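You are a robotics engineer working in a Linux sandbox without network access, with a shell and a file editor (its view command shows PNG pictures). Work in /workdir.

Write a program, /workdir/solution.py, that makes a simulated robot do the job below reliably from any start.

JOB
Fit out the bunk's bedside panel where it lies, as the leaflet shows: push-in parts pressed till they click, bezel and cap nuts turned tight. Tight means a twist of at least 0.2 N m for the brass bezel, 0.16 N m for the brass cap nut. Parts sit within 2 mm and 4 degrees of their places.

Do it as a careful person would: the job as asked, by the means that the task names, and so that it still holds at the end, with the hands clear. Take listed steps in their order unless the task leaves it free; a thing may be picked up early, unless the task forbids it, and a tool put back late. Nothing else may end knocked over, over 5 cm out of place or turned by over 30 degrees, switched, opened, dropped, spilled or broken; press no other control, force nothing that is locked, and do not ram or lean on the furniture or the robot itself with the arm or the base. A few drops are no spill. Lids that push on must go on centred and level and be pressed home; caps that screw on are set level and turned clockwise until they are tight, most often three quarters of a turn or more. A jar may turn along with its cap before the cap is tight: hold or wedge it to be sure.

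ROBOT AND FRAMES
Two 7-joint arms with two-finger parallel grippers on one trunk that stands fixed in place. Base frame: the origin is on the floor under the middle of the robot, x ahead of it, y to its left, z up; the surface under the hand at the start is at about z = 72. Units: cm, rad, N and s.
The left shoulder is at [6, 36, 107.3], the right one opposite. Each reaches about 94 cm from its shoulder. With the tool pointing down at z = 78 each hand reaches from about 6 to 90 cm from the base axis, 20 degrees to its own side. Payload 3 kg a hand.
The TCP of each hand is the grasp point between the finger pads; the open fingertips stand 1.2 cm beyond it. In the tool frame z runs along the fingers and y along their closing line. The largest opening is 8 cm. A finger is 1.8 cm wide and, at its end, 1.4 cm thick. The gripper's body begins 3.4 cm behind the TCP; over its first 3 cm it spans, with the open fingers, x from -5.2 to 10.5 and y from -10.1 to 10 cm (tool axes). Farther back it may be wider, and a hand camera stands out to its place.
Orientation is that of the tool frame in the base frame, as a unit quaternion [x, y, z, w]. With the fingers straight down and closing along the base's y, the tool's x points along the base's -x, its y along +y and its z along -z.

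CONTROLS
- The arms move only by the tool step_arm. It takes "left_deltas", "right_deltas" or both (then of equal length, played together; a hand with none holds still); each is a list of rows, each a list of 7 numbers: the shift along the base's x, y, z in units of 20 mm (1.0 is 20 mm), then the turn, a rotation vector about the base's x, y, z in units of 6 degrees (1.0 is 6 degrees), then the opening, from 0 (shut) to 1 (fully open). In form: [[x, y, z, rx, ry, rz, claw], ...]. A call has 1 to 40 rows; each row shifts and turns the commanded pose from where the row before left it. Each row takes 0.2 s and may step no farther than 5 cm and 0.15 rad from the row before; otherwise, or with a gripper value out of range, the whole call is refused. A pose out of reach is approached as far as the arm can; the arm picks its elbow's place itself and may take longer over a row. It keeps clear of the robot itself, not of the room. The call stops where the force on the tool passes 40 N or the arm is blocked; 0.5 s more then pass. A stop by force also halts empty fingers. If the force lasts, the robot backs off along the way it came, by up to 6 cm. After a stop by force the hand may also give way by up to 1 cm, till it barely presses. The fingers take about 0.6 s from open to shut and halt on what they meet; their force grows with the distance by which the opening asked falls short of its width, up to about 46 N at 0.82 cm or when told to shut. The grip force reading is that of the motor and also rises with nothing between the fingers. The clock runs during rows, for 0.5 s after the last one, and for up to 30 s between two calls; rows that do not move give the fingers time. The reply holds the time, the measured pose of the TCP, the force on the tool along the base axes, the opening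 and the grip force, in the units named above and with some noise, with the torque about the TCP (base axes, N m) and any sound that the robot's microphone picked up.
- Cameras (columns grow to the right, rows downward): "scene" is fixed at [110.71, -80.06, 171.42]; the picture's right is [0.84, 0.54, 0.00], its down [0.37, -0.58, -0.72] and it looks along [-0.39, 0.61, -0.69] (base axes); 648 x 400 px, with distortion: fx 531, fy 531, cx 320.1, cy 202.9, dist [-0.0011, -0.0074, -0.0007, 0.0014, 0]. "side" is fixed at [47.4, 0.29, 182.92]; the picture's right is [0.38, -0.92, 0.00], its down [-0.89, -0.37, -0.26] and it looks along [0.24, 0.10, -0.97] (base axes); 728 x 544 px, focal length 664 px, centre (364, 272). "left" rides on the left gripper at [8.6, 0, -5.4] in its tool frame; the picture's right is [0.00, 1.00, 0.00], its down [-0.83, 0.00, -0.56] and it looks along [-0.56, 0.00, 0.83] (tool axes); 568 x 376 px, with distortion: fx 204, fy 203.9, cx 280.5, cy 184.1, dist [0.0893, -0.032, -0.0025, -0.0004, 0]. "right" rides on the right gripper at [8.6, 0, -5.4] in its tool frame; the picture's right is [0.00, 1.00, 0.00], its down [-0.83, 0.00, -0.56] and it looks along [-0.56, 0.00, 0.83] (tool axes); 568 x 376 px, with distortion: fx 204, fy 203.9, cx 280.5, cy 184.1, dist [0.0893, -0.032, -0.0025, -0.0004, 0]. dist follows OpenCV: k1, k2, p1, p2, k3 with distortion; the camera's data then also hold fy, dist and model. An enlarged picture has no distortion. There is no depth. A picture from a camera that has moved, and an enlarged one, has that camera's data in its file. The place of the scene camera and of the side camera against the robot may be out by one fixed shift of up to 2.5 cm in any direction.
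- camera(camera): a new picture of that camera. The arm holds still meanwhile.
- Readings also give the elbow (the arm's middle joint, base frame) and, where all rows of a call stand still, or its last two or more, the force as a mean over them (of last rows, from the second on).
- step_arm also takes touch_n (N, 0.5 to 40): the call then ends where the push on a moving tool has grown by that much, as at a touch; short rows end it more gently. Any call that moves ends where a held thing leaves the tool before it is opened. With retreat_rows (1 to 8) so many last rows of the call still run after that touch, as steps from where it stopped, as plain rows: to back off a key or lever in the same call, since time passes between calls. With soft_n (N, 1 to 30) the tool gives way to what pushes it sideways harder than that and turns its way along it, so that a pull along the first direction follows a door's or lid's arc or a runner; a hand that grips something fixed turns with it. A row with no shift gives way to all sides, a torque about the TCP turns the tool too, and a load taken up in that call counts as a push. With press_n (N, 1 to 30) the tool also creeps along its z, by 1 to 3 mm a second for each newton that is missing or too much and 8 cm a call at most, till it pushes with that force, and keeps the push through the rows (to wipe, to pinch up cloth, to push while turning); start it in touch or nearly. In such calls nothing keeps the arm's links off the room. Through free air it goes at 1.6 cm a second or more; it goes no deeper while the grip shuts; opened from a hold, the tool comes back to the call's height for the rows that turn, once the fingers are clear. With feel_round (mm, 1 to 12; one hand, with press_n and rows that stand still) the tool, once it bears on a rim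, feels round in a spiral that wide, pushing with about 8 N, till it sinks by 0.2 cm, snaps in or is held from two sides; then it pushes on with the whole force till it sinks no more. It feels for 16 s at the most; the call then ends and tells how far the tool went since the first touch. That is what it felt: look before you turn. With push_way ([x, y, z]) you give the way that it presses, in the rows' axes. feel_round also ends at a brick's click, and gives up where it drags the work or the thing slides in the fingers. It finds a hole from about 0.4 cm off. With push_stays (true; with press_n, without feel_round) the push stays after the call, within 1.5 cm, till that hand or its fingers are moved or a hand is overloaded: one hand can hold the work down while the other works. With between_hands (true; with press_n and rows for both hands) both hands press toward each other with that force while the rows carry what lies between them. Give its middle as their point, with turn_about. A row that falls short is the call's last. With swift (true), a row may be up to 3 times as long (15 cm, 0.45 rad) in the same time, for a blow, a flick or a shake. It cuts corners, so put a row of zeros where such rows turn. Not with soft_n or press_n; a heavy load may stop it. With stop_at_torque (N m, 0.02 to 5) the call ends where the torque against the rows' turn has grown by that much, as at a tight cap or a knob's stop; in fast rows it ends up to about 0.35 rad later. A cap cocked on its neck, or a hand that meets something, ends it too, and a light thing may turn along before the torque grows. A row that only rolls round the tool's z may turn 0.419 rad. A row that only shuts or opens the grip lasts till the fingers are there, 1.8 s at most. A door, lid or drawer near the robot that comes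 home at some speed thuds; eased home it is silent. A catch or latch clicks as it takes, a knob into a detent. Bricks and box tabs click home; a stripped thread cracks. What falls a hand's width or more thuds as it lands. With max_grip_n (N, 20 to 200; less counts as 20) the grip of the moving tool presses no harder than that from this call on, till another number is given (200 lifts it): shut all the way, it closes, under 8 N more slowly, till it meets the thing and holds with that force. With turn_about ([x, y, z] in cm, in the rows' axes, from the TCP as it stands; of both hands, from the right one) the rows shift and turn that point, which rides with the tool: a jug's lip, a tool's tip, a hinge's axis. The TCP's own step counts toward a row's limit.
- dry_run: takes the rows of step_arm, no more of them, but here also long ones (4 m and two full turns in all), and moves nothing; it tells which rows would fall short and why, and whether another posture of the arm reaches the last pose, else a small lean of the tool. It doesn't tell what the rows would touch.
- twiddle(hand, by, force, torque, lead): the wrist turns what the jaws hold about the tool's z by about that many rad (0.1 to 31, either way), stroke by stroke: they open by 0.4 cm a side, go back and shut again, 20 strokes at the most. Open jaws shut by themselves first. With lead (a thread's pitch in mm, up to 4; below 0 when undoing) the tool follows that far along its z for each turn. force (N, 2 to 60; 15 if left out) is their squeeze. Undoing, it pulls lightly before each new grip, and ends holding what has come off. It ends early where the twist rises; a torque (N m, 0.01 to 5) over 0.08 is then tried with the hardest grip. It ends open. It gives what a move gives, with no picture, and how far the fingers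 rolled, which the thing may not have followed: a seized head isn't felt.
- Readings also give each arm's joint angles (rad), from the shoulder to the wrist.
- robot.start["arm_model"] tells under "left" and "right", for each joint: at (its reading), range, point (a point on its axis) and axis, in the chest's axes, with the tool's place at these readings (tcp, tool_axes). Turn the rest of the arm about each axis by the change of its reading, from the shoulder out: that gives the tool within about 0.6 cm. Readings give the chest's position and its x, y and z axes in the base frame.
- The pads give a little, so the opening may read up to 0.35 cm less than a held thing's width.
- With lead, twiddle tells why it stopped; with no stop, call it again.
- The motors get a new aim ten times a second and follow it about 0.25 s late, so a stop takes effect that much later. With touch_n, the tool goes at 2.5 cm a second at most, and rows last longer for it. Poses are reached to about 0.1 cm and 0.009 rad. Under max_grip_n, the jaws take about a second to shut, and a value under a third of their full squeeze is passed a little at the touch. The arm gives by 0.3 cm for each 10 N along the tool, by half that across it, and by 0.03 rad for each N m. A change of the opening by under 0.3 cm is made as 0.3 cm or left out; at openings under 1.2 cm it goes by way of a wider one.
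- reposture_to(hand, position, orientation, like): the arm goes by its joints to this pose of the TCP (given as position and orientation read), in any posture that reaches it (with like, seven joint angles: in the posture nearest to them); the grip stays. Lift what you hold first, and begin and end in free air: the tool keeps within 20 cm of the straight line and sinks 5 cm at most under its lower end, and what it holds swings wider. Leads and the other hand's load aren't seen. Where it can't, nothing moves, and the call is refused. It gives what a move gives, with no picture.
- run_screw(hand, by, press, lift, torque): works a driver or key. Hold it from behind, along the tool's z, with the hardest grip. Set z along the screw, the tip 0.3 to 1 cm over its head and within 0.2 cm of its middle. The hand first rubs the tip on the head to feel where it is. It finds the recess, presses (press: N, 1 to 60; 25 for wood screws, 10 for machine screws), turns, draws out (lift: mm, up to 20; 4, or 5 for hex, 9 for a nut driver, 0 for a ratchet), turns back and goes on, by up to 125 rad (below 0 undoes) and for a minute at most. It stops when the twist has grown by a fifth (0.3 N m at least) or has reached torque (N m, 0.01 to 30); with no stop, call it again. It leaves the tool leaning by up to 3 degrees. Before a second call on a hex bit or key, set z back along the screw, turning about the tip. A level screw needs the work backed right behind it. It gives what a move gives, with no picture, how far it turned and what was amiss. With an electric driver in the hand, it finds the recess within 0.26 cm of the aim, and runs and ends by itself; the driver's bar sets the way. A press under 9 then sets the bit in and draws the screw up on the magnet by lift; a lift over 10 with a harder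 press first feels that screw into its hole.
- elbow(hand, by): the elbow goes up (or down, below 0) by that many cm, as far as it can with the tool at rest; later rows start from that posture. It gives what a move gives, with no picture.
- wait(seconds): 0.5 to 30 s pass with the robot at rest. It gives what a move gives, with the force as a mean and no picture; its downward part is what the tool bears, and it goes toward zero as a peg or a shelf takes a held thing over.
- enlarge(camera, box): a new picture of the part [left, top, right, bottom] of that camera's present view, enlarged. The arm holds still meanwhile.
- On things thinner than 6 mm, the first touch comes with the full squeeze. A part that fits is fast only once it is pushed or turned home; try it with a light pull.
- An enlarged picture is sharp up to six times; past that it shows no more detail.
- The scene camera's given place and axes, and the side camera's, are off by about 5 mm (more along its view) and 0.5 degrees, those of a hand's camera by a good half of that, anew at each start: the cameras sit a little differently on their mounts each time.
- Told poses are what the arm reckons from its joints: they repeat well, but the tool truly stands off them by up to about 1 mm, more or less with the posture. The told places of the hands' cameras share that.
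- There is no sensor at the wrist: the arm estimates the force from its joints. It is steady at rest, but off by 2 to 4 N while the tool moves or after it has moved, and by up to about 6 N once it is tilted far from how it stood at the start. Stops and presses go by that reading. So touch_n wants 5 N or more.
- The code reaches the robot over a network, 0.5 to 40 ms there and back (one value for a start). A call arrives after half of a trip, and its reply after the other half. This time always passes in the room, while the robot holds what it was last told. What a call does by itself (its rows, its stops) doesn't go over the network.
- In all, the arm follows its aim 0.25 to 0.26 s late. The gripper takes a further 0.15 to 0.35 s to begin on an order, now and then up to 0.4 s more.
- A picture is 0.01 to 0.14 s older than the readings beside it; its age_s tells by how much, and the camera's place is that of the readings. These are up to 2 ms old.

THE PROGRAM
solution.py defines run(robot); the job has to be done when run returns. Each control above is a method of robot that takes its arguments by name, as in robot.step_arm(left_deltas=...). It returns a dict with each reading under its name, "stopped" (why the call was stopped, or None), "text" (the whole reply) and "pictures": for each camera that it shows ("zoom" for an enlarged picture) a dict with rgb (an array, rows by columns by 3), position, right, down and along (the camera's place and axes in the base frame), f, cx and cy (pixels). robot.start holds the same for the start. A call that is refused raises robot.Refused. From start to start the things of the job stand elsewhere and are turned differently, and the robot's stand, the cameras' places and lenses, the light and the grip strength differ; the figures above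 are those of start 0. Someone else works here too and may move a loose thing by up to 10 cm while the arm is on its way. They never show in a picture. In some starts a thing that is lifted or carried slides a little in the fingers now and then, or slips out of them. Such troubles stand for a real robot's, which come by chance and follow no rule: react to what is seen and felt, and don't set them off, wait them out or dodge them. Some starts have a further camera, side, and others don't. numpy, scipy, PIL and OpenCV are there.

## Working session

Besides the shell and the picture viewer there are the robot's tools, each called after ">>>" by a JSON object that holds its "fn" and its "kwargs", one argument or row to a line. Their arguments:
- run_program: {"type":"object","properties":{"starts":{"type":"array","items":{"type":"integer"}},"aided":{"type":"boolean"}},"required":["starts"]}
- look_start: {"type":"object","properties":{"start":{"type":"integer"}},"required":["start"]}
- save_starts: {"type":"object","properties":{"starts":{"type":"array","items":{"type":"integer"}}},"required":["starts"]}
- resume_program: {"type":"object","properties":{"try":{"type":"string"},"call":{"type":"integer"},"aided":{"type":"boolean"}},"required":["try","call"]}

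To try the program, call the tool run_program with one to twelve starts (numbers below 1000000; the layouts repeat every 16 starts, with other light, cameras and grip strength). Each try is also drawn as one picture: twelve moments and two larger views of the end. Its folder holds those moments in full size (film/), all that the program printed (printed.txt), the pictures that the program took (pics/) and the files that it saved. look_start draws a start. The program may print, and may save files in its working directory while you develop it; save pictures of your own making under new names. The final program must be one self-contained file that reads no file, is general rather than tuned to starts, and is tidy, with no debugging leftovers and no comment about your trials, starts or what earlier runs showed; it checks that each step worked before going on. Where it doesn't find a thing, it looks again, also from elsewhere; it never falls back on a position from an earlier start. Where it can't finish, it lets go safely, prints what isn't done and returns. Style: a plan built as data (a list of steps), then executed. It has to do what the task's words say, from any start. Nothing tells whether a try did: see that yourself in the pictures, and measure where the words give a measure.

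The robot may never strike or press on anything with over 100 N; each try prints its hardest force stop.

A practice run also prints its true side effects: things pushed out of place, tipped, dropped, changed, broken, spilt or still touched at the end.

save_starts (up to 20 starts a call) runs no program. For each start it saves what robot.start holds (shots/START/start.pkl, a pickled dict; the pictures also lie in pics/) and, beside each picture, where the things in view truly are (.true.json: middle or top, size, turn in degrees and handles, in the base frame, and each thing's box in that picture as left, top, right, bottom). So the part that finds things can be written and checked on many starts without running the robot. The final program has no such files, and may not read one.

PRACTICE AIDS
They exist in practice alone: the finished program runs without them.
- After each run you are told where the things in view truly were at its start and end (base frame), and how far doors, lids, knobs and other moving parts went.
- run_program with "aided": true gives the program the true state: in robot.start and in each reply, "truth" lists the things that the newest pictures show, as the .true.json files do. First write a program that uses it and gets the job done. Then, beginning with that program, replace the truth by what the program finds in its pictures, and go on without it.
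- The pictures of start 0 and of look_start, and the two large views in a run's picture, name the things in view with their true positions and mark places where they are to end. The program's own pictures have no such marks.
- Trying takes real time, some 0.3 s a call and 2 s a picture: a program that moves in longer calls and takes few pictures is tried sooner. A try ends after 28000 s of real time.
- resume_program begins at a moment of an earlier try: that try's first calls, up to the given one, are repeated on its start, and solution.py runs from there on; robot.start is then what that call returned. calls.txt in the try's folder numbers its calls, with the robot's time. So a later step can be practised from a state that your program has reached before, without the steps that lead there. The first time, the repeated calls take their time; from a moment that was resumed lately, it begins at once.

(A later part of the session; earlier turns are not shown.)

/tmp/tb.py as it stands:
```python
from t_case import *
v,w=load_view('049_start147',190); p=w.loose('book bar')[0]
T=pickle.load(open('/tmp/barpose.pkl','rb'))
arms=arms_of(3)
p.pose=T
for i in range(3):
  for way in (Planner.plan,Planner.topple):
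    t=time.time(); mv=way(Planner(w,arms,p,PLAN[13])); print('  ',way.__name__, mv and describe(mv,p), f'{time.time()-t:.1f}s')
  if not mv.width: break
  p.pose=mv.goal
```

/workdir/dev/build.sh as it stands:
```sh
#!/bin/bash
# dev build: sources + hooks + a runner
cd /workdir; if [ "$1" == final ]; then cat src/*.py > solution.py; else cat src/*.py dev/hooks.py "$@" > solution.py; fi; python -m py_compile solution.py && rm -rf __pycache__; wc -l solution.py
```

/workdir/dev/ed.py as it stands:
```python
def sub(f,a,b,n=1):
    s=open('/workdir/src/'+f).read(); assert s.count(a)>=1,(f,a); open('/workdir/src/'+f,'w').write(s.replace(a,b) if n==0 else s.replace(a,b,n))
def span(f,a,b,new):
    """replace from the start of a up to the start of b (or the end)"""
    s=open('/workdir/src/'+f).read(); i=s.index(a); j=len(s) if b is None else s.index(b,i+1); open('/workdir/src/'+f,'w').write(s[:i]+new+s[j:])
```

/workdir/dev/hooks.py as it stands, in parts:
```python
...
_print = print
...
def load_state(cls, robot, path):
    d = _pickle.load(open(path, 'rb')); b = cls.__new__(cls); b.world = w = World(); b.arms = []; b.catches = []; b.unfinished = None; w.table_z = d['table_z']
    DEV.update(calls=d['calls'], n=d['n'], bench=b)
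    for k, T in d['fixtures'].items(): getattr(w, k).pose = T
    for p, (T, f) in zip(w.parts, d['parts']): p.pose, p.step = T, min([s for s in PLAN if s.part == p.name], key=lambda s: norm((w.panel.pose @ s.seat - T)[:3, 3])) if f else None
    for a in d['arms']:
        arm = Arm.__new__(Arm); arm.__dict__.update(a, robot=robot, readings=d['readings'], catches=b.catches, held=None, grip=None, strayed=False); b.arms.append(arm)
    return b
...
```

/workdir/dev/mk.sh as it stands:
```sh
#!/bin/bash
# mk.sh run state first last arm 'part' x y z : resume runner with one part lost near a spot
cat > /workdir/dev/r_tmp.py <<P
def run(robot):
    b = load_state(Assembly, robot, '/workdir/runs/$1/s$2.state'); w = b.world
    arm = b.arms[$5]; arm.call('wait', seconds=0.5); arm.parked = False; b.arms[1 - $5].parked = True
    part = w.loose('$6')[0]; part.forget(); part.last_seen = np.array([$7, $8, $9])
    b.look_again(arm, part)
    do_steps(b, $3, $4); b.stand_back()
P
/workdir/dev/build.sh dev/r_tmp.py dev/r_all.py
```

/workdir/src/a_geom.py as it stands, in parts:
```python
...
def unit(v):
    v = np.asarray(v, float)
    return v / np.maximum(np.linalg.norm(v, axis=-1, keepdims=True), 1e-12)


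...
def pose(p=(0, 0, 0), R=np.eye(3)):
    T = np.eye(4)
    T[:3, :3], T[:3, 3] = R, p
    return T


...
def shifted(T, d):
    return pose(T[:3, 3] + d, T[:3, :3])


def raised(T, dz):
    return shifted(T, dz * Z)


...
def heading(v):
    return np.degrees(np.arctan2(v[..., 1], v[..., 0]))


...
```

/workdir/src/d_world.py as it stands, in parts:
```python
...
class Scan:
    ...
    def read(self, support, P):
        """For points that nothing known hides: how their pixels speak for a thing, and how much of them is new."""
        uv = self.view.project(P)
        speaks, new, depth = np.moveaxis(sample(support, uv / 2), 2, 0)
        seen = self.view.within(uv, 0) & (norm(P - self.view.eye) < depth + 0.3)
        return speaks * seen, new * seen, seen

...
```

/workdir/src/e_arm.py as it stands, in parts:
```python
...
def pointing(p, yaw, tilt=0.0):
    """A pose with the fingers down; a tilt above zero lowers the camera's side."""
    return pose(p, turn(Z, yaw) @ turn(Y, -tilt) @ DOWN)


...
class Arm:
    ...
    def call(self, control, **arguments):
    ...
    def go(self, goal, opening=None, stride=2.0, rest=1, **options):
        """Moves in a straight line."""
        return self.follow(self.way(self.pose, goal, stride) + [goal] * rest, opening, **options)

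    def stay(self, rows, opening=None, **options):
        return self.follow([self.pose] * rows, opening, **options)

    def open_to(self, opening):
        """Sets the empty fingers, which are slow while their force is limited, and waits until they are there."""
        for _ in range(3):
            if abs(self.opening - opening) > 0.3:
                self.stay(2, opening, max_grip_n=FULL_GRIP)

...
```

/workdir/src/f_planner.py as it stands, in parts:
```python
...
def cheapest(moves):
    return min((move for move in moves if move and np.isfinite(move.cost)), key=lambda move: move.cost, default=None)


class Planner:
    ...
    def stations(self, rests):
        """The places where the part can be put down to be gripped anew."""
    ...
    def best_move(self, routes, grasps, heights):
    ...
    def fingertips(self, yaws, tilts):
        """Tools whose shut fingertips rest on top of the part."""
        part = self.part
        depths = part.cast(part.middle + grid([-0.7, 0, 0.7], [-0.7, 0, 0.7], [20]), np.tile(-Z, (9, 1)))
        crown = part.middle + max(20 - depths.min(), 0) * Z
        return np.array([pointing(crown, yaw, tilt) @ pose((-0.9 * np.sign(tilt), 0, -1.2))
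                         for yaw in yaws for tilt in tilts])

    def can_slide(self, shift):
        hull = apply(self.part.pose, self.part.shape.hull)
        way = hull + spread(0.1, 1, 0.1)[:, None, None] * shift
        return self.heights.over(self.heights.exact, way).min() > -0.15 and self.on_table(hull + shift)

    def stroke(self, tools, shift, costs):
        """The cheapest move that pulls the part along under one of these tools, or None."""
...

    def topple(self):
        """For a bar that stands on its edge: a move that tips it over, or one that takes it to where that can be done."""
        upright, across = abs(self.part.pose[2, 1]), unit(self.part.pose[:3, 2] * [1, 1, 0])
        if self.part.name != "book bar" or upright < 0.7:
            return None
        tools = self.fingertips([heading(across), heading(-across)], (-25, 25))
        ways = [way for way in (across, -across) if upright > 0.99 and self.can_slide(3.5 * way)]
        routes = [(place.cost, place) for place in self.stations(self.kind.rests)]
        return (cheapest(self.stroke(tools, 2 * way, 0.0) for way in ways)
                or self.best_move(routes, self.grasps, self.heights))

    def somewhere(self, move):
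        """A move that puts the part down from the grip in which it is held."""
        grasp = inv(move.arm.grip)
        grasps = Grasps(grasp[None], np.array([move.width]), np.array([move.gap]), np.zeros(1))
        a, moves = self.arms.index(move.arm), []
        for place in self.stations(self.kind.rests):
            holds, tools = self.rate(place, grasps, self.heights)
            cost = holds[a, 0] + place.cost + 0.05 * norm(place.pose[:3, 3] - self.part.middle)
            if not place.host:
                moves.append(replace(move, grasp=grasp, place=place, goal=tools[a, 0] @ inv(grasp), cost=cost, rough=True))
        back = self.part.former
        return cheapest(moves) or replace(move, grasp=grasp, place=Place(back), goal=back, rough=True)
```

```bash
cd /workdir; sed -n '/^class Arm/,$p' src/e_arm.py | sed -n 1,175p | grep -nE "def |\"\"\"" ; sed -n '/    def follow/,/    def zoom/p' src/e_arm.py; grep -n "def pointing" -A6 src/a_geom.py; cat dev/r_all.py; grep -n "truth" dev/hooks.py dev/r_chaos.py | head
```

```text
2:    def __init__(self, robot, readings, catches, name):
12:    def call(self, control, **arguments):
24:    def read(self, name):
28:    def pose(self):
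32:    def joints(self):
36:    def opening(self):
40:    def gripping(self):
43:    def posture(self, tools):
62:    def way(self, start, goal, stride=3.5):
63:        """Poses that lead from one pose to another, with the yaw going the way that the wrist allows."""
74:    def follow(self, poses, opening=None, **options):
75:        """Moves through poses, one to a row, and gives the robot's reply."""
88:    def go(self, goal, opening=None, stride=2.0, rest=1, **options):
89:        """Moves in a straight line."""
92:    def stay(self, rows, opening=None, **options):
95:    def open_to(self, opening):
96:        """Sets the empty fingers, which are slow while their force is limited, and waits until they are there."""
101:    def lookout(self, x, y, z, yaw, tilt):
104:    def lookouts(self, spot, z, ways):
105:        """Poses over a spot, or as near to it as the arm reaches with ease."""
110:    def picture(self, box):
114:    def wide(self):
117:    def zoom(self, points, margin=0.5):
118:        """An enlarged picture that holds the points and so many centimetres around them."""
    def follow(self, poses, opening=None, **options):
        """Moves through poses, one to a row, and gives the robot's reply."""
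        self.asked, self.parked = self.asked if opening is None else opening, False
        rows = [[*(b[:3, 3] - a[:3, 3]) / 2, *np.degrees(rotvec(b[:3, :3] @ a[:3, :3].T)) / 6, self.asked / OPEN]
                for a, b in zip([self.pose, *poses], poses)]
        for i in range(0, len(rows), 40):
            reply = self.call("step_arm", **{f"{self.name}_deltas": np.array(rows[i:i + 40]).tolist()}, **options)
            if self.held and "left the tool" in str(reply["stopped"]):
                lost, self.held = self.held, None
                raise Slip(f"the {lost.name} slipped out of the fingers")
            if reply["stopped"]:
                break
        return reply

    def go(self, goal, opening=None, stride=2.0, rest=1, **options):
        """Moves in a straight line."""
        return self.follow(self.way(self.pose, goal, stride) + [goal] * rest, opening, **options)

    def stay(self, rows, opening=None, **options):
        return self.follow([self.pose] * rows, opening, **options)

    def open_to(self, opening):
        """Sets the empty fingers, which are slow while their force is limited, and waits until they are there."""
        for _ in range(3):
            if abs(self.opening - opening) > 0.3:
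                self.stay(2, opening, max_grip_n=FULL_GRIP)

    def lookout(self, x, y, z, yaw, tilt):
        return pointing((x, y * self.side, z), yaw * self.side, tilt)

    def lookouts(self, spot, z, ways):
        """Poses over a spot, or as near to it as the arm reaches with ease."""
        out = (spot - self.shoulder) * [1, 1, 0]
        x, y, _ = self.shoulder + unit(out) * min(norm(out), 72)
        return [pointing((x, y, z + higher), heading(out) + self.side * yaw, tilt) for yaw, tilt, higher in ways]

    def picture(self, box):
        box = [int(round(edge)) for edge in box]
        return View(self.call("enlarge", camera=self.name, box=box)["pictures"]["zoom"], self)

    def wide(self):
        return self.picture([0, 0, *self.lens["rgb"].shape[1::-1]])

    def zoom(self, points, margin=0.5):
_run = run
def run(robot):
    try: _run(robot)
    except Exception: print(_tb.format_exc()[-900:])
    L = open('log.txt').read().split('\n')
    _print(f"calls {DEV['calls']} pics {DEV['n']} cpu {_time.process_time():.0f}", {k: sum(k in l for l in L) for k in ('MOVE', 'TROUBLE', 'SEARCH', 'LOCATE', 'SLID', 'PRESS', 'heard: pop', 'at 40 N')})
dev/hooks.py:31:                      parts=[(p.pose, p.fitted) for p in w.parts], truth=self.readings.get('truth')), open(name + '.pkl', 'wb'))
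dev/hooks.py:92:def truth(b, *names):
dev/hooks.py:94:    log('   TRUE', '; '.join(f"{t['name']} {t['centre']} yaw{t['yaw']} tilt{t['tilt']} z{t['foot_top_z']}" for t in r.get('truth', []) if any(n in t['name'] for n in names)), [l for l in r['text'].split('\n') if 'heard' in l] or '')
dev/r_chaos.py:12:    log('DROPPED', name, 'at', self.held.middle); truth(b, name)
```

```bash
cd /workdir; sed -n 88,96p dev/hooks.py; cat > dev/r_tip.py <<'E'
def run(robot):
    b = load_state(Assembly, robot, '/workdir/runs/048_start147/s13.state'); w = b.world
    arm = b.arms[1]; arm.call('wait', seconds=0.5); arm.parked = False; b.arms[0].parked = True
    def bar():
        r = robot.enlarge(camera='right', box=[0, 0, 568, 376])
        t = [t for t in r.get('truth', []) if 'bar' in t['name']]
        return t[0] if t else None
    def say(tag):
        t = bar(); _print(tag, arm.pose[:3, 3].round(2), t and (t['centre'], t['tilt']), np.round(arm.read('contact_force'), 1))
        return t
    arm.go(raised(arm.pose, 7)); arm.open_to(0)
    for name, tilt, way, off, press in (('back', -25, -1, 0, 7), ('fwd', 25, -1, 0, 7), ('back.25', -25, -1, .25, 7), ('fwd.25', 25, -1, .25, 7)):
        t = bar(); c = np.array(t['centre'])
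        if c[2] < 72.7: break
        crown = np.array([c[0] - way * off, c[1], 73.8])
        tool = pointing(crown, 0, tilt) @ pose((-0.9 * np.sign(tilt), 0, -1.2))
        arm.go(raised(tool, 4)); arm.go(raised(tool, 0.5)); arm.go(raised(tool, -0.2), stride=0.3, touch_n=7)
        arm.stay(5, press_n=press, push_way=[0, 0, -1]); say(name + ' press')
        for i in range(5):
            arm.go(shifted(arm.pose, np.array([way * 0.35, 0, 0])), stride=0.2, press_n=press, push_way=[0, 0, -1]); say(' step')
        arm.go(raised(arm.pose, 6)); say('end')
E
dev/build.sh dev/r_tip.py
```

```text
_wrap(Assembly, 'enter', after=lambda s, r, arm, move: log('      entered', _inpanel(s, arm.held), 'room', r[1], 'home', _f(r[0])))
_wrap(Assembly, 'let_go', before=lambda s, arm, part, gap: log('      let go at', _inpanel(s, part)))
_wrap(Assembly, 'fit', after=lambda s, r, *a: log('FITTED', r))
_wrap(Assembly, 'recover', before=lambda s, *a: log('RECOVER'))
def truth(b, *names):
    r = b.arms[0].robot.camera(camera='scene'); DEV['calls'] += 1
    log('   TRUE', '; '.join(f"{t['name']} {t['centre']} yaw{t['yaw']} tilt{t['tilt']} z{t['foot_top_z']}" for t in r.get('truth', []) if any(n in t['name'] for n in names)), [l for l in r['text'].split('\n') if 'heard' in l] or '')
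    return r
_wrap(Assembly, 'complete', before=lambda s, steps: log('=== STEP', 18 - len(steps), steps[0].part, f"cpu{_time.process_time():.0f}"), after=lambda s, r, steps: dump_state(s, f's{19 - len(steps)}'))
2540 solution.py
```

>>> {"fn": "resume_program", "kwargs": {
  "try": "050_start147",
  "call": 729,
  "aided": true
}}

```text
start 147: the program ran to its end; ended at 1495 s after 75 calls; force stops 0; side effects: none; picture: runs/052_start147/film.png
truly, at the start (base frame, cm): opal lens middle [56.2, 27.2, 72.6], turned 78.0 degrees; ledge board middle [83.4, 23.5, 74.9], turned -90.0 degrees; book bar middle [54.8, -14.4, 72.5], turned 79.0 degrees; light can middle [57.8, 15.5, 73.9], turned -173.0 degrees; lamp module middle [66.1, 30.7, 73.4], turned -17.0 degrees; brass bezel middle [67.3, 22.8, 73.5], turned -81.0 degrees; mounting frame middle [65.9, -60.9, 73.7], turned -1.0 degrees; rocker insert middle [92.7, -45.9, 72.8], turned -9.0 degrees; charging insert middle [85.2, -48.8, 73.0], turned -100.0 degrees; dimmer insert middle [88.2, -35.2, 73.2], turned -159.0 degrees; switch cover middle [63.3, -36.9, 72.6], turned -87.0 degrees; dimmer knob middle [87.5, -43.2, 72.8], turned -88.0 degrees; left ledge bracket middle [75.9, 28.5, 76.7], turned -90.0 degrees; brass cap nut middle [59.3, -49.0, 72.9], turned -91.0 degrees; right ledge bracket middle [75.9, 18.5, 76.7], turned -90.0 degrees; brass cap nut middle [54.3, -33.8, 72.9], turned 109.0 degrees
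truly, at the end (base frame, cm): opal lens middle [76.9, 1.9, 77.4], turned 92.0 degrees; ledge board middle [63.2, -3.5, 77.6], turned -90.0 degrees; book bar middle [66.1, -46.7, 72.9], turned 90.0 degrees; brass bezel middle [76.9, 1.9, 76.9], turned -13.0 degrees; rocker insert middle [77.4, -14.6, 75.4], turned -90.0 degrees; charging insert middle [77.4, -17.4, 75.4], turned -90.0 degrees; dimmer insert middle [77.4, -20.5, 75.9], turned -90.0 degrees; switch cover middle [77.4, -17.6, 75.7], turned -90.0 degrees; dimmer knob middle [77.4, -20.5, 77.6], turned -163.0 degrees; left ledge bracket middle [65.2, 6.4, 78.0], turned -90.0 degrees; brass cap nut middle [59.3, -49.0, 72.9], turned -91.0 degrees; right ledge bracket middle [65.2, -13.6, 78.0], turned -90.0 degrees; brass cap nut middle [54.3, -33.8, 72.9], turned 109.0 degrees; turned peg middle [72.5, -42.4, 73.0], turned 153.0 degrees; turned peg middle [87.9, -24.9, 73.0], turned 92.0 degrees; bedside panel middle [71.9, -8.6, 74.1], turned -90.0 degrees
back press [ 65.73 -46.55  75.28] ([66.1, -46.7, 72.9], 90) [-0.9  2.2  6.7]
 step [ 65.54 -46.54  75.29] ([66.0, -46.7, 72.9], 85) [1.9 1.1 7.4]
 step [ 65.15 -46.56  75.31] ([65.8, -46.7, 73.0], 73) [-0.4  2.   7. ]
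 step [ 64.67 -46.55  74.89] ([66.1, -46.7, 72.9], 90) [-0.1  0.6 -0.3]
 step [ 64.33 -46.54  73.98] ([66.1, -46.7, 72.9], 90) [-0.7  0.  -0.2]
 step [ 64.03 -46.53  73.47] ([66.1, -46.7, 72.9], 90) [-2.6  1.5  9.3]
end [ 63.97 -46.52  79.14] ([66.1, -46.7, 72.9], 90) [-0.1  1.   0.7]
fwd press [ 66.42 -46.75  75.27] ([66.1, -46.7, 72.9], 90) [-1.2  1.5  5.9]
 step [ 66.2  -46.76  75.32] ([66.0, -46.7, 72.9], 84) [1.5 1.2 7.7]
 step [ 65.72 -46.76  75.34] ([65.7, -46.7, 73.0], 70) [-0.7 -0.3  7.1]
 step [ 65.39 -46.76  75.23] ([65.6, -46.7, 73.0], 65) [-0.2  0.1  5.8]
 step [ 64.97 -46.74  75.04] ([65.6, -46.7, 73.0], 65) [0.  0.4 4.7]
 step [ 64.68 -46.7   74.89] ([65.7, -46.7, 73.0], 65) [-0.5  0.7  4.8]
end [ 64.65 -46.71  80.64] ([66.1, -46.7, 72.9], 90) [-0.8  0.3  0.2]
back.25 press [ 66.17 -46.71  75.28] ([66.1, -46.7, 72.9], 91) [-1.6 -0.1  6.3]
 step [ 65.96 -46.69  75.26] ([66.1, -46.7, 72.9], 90) [0.7 0.5 7.5]
 step [ 65.61 -46.72  75.34] ([65.9, -46.7, 72.9], 82) [1.4 0.7 7.4]
 step [ 65.2  -46.69  75.36] ([65.7, -46.7, 73.0], 70) [0.3 1.5 6.1]
 step [ 64.85 -46.68  75.24] ([65.7, -46.7, 73.0], 70) [-0.4  1.5  5.4]
 step [ 64.39 -46.65  74.73] ([66.0, -46.7, 72.9], 90) [ 0.5  2.2 -0.4]
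end [ 64.38 -46.65  80.73] ([66.0, -46.7, 72.9], 90) [-0.2  1.4 -1. ]
fwd.25 press [ 66.59 -46.67  75.28] ([66.1, -46.7, 72.9], 91) [-2.2  1.2  6.1]
 step [ 66.4  -46.68  75.25] ([66.0, -46.7, 72.9], 89) [1.4 0.6 6.9]
 step [ 66.03 -46.68  75.34] ([65.8, -46.7, 73.0], 78) [0.5 1.3 8.5]
 step [ 65.63 -46.66  75.33] ([65.6, -46.7, 73.0], 66) [-0.3  1.9  6.9]
 step [ 65.24 -46.68  75.19] ([65.6, -46.7, 73.0], 66) [-0.9  1.3  5.3]
 step [ 64.88 -46.67  74.96] ([65.7, -46.7, 73.0], 65) [-0.6  0.1  5.3]
end [ 64.86 -46.65  80.77] ([66.1, -46.7, 72.9], 90) [ 1.3 -0.8 -0.2]
```

```bash
cd /workdir/dev; export PYTHONPATH=.:$PYTHONPATH; cat > /tmp/e1.py <<'E'
from ed import *
s=open('/workdir/src/f_planner.py').read()
a=s.index('    def topple(self):'); b=s.index('    def somewhere(self, move):')
s=s[:a]+'''    def topple(self):
        """For a bar that stands on its edge: a move that tips it over, or one that takes it to where that can be done.

        Under the fingertips it tips as far as the hand leans ahead.
        """
        upright, across = abs(self.part.pose[2, 1]), unit(self.part.pose[:3, 2] * [1, 1, 0])
        if self.part.name != "book bar" or upright < 0.7:
            return None
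        strokes = [self.stroke(self.fingertips([heading(-side * way)], [side * 42]), 2 * way, 0.0)
                   for way in (across, -across) if upright > 0.99 and self.can_slide(3.5 * way) for side in (1, -1)]
        routes = [(place.cost, place) for place in self.stations(self.kind.rests)]
        return cheapest(strokes) or self.best_move(routes, self.grasps, self.heights)

'''+s[b:]
open('/workdir/src/f_planner.py','w').write(s)
E
python /tmp/e1.py; python /tmp/tb.py; cd ..; dev/mk.sh 048_start147 13 13 14 1 'book bar' 66.1 -46.5 73
```

```text
   plan None 4.1s
   topple r g[6.  1.3 0.5] w1.00 | [ 65.6 -10.8  81.9] yaw84 tilt-16 slack13.34 -> put [ 66.1 -52.5  74.2] yaw90 tilt-0 slack17.03 cost 6.2 0.3s
   plan None 2.2s
   topple r g[3.  0.7 0.5] w1.00 | [ 66.1 -49.5  73.6] yaw90 tilt-0 slack17.59 -> put [ 67.6 -49.1  73.6] yaw120 tilt-0 slack16.25 cost 5.1 0.4s
   plan None 2.3s
   topple r g[0.   2.39 0.37] w0.00 | [ 66.2 -46.4  75.3] yaw30 tilt-42 slack5.67 -> DRAG [ 67.9 -45.4  75.3] yaw30 tilt-42 slack4.02 cost 8.2 ROUGH 0.1s
2533 solution.py
```

>>> {"fn": "resume_program", "kwargs": {
  "try": "050_start147",
  "call": 729
}}

```text
start 147: the program ran to its end; ended at 1601 s after 77 calls; force stops 0; side effects: none; picture: runs/053_start147/film.png
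truly, at the start (base frame, cm): opal lens middle [56.2, 27.2, 72.6], turned 78.0 degrees; ledge board middle [83.4, 23.5, 74.9], turned -90.0 degrees; book bar middle [54.8, -14.4, 72.5], turned 79.0 degrees; light can middle [57.8, 15.5, 73.9], turned -173.0 degrees; lamp module middle [66.1, 30.7, 73.4], turned -17.0 degrees; brass bezel middle [67.3, 22.8, 73.5], turned -81.0 degrees; mounting frame middle [65.9, -60.9, 73.7], turned -1.0 degrees; rocker insert middle [92.7, -45.9, 72.8], turned -9.0 degrees; charging insert middle [85.2, -48.8, 73.0], turned -100.0 degrees; dimmer insert middle [88.2, -35.2, 73.2], turned -159.0 degrees; switch cover middle [63.3, -36.9, 72.6], turned -87.0 degrees; dimmer knob middle [87.5, -43.2, 72.8], turned -88.0 degrees; left ledge bracket middle [75.9, 28.5, 76.7], turned -90.0 degrees; brass cap nut middle [59.3, -49.0, 72.9], turned -91.0 degrees; right ledge bracket middle [75.9, 18.5, 76.7], turned -90.0 degrees; brass cap nut middle [54.3, -33.8, 72.9], turned 109.0 degrees
truly, at the end (base frame, cm): opal lens middle [76.9, 1.9, 77.4], turned 92.0 degrees; ledge board middle [63.2, -3.5, 77.6], turned -90.0 degrees; book bar middle [67.2, -3.6, 80.6], turned 90.0 degrees; light can middle [76.9, 1.9, 74.6], turned -17.0 degrees; brass bezel middle [76.9, 1.9, 76.9], turned -13.0 degrees; rocker insert middle [77.4, -14.6, 75.4], turned -90.0 degrees; charging insert middle [77.4, -17.4, 75.4], turned -90.0 degrees; dimmer insert middle [77.4, -20.5, 75.9], turned -90.0 degrees; switch cover middle [77.4, -17.6, 75.7], turned -90.0 degrees; dimmer knob middle [77.4, -20.5, 77.6], turned -163.0 degrees; left ledge bracket middle [65.2, 6.4, 78.0], turned -90.0 degrees; brass cap nut middle [59.3, -49.0, 72.9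], turned -91.0 degrees; right ledge bracket middle [65.2, -13.6, 78.0], turned -90.0 degrees; brass cap nut middle [54.3, -33.8, 72.9], turned 109.0 degrees; turned peg middle [72.5, -42.3, 73.0], turned 98.0 degrees; turned peg middle [87.9, -24.9, 73.0], turned 92.0 degrees
calls 758 pics 197 cpu 54 {'MOVE': 3, 'TROUBLE': 0, 'SEARCH': 0, 'LOCATE': 2, 'SLID': 0, 'PRESS': 0, 'heard: pop': 0, 'at 40 N': 0}
```

```bash
cd /workdir; awk 'length>124{print FILENAME": "FNR": "length}' src/*.py; python -m pyflakes --version 2>&1 | head -1; dev/build.sh dev/r_all.py
```

```text
python3.13: No module named pyflakes
2527 solution.py
```

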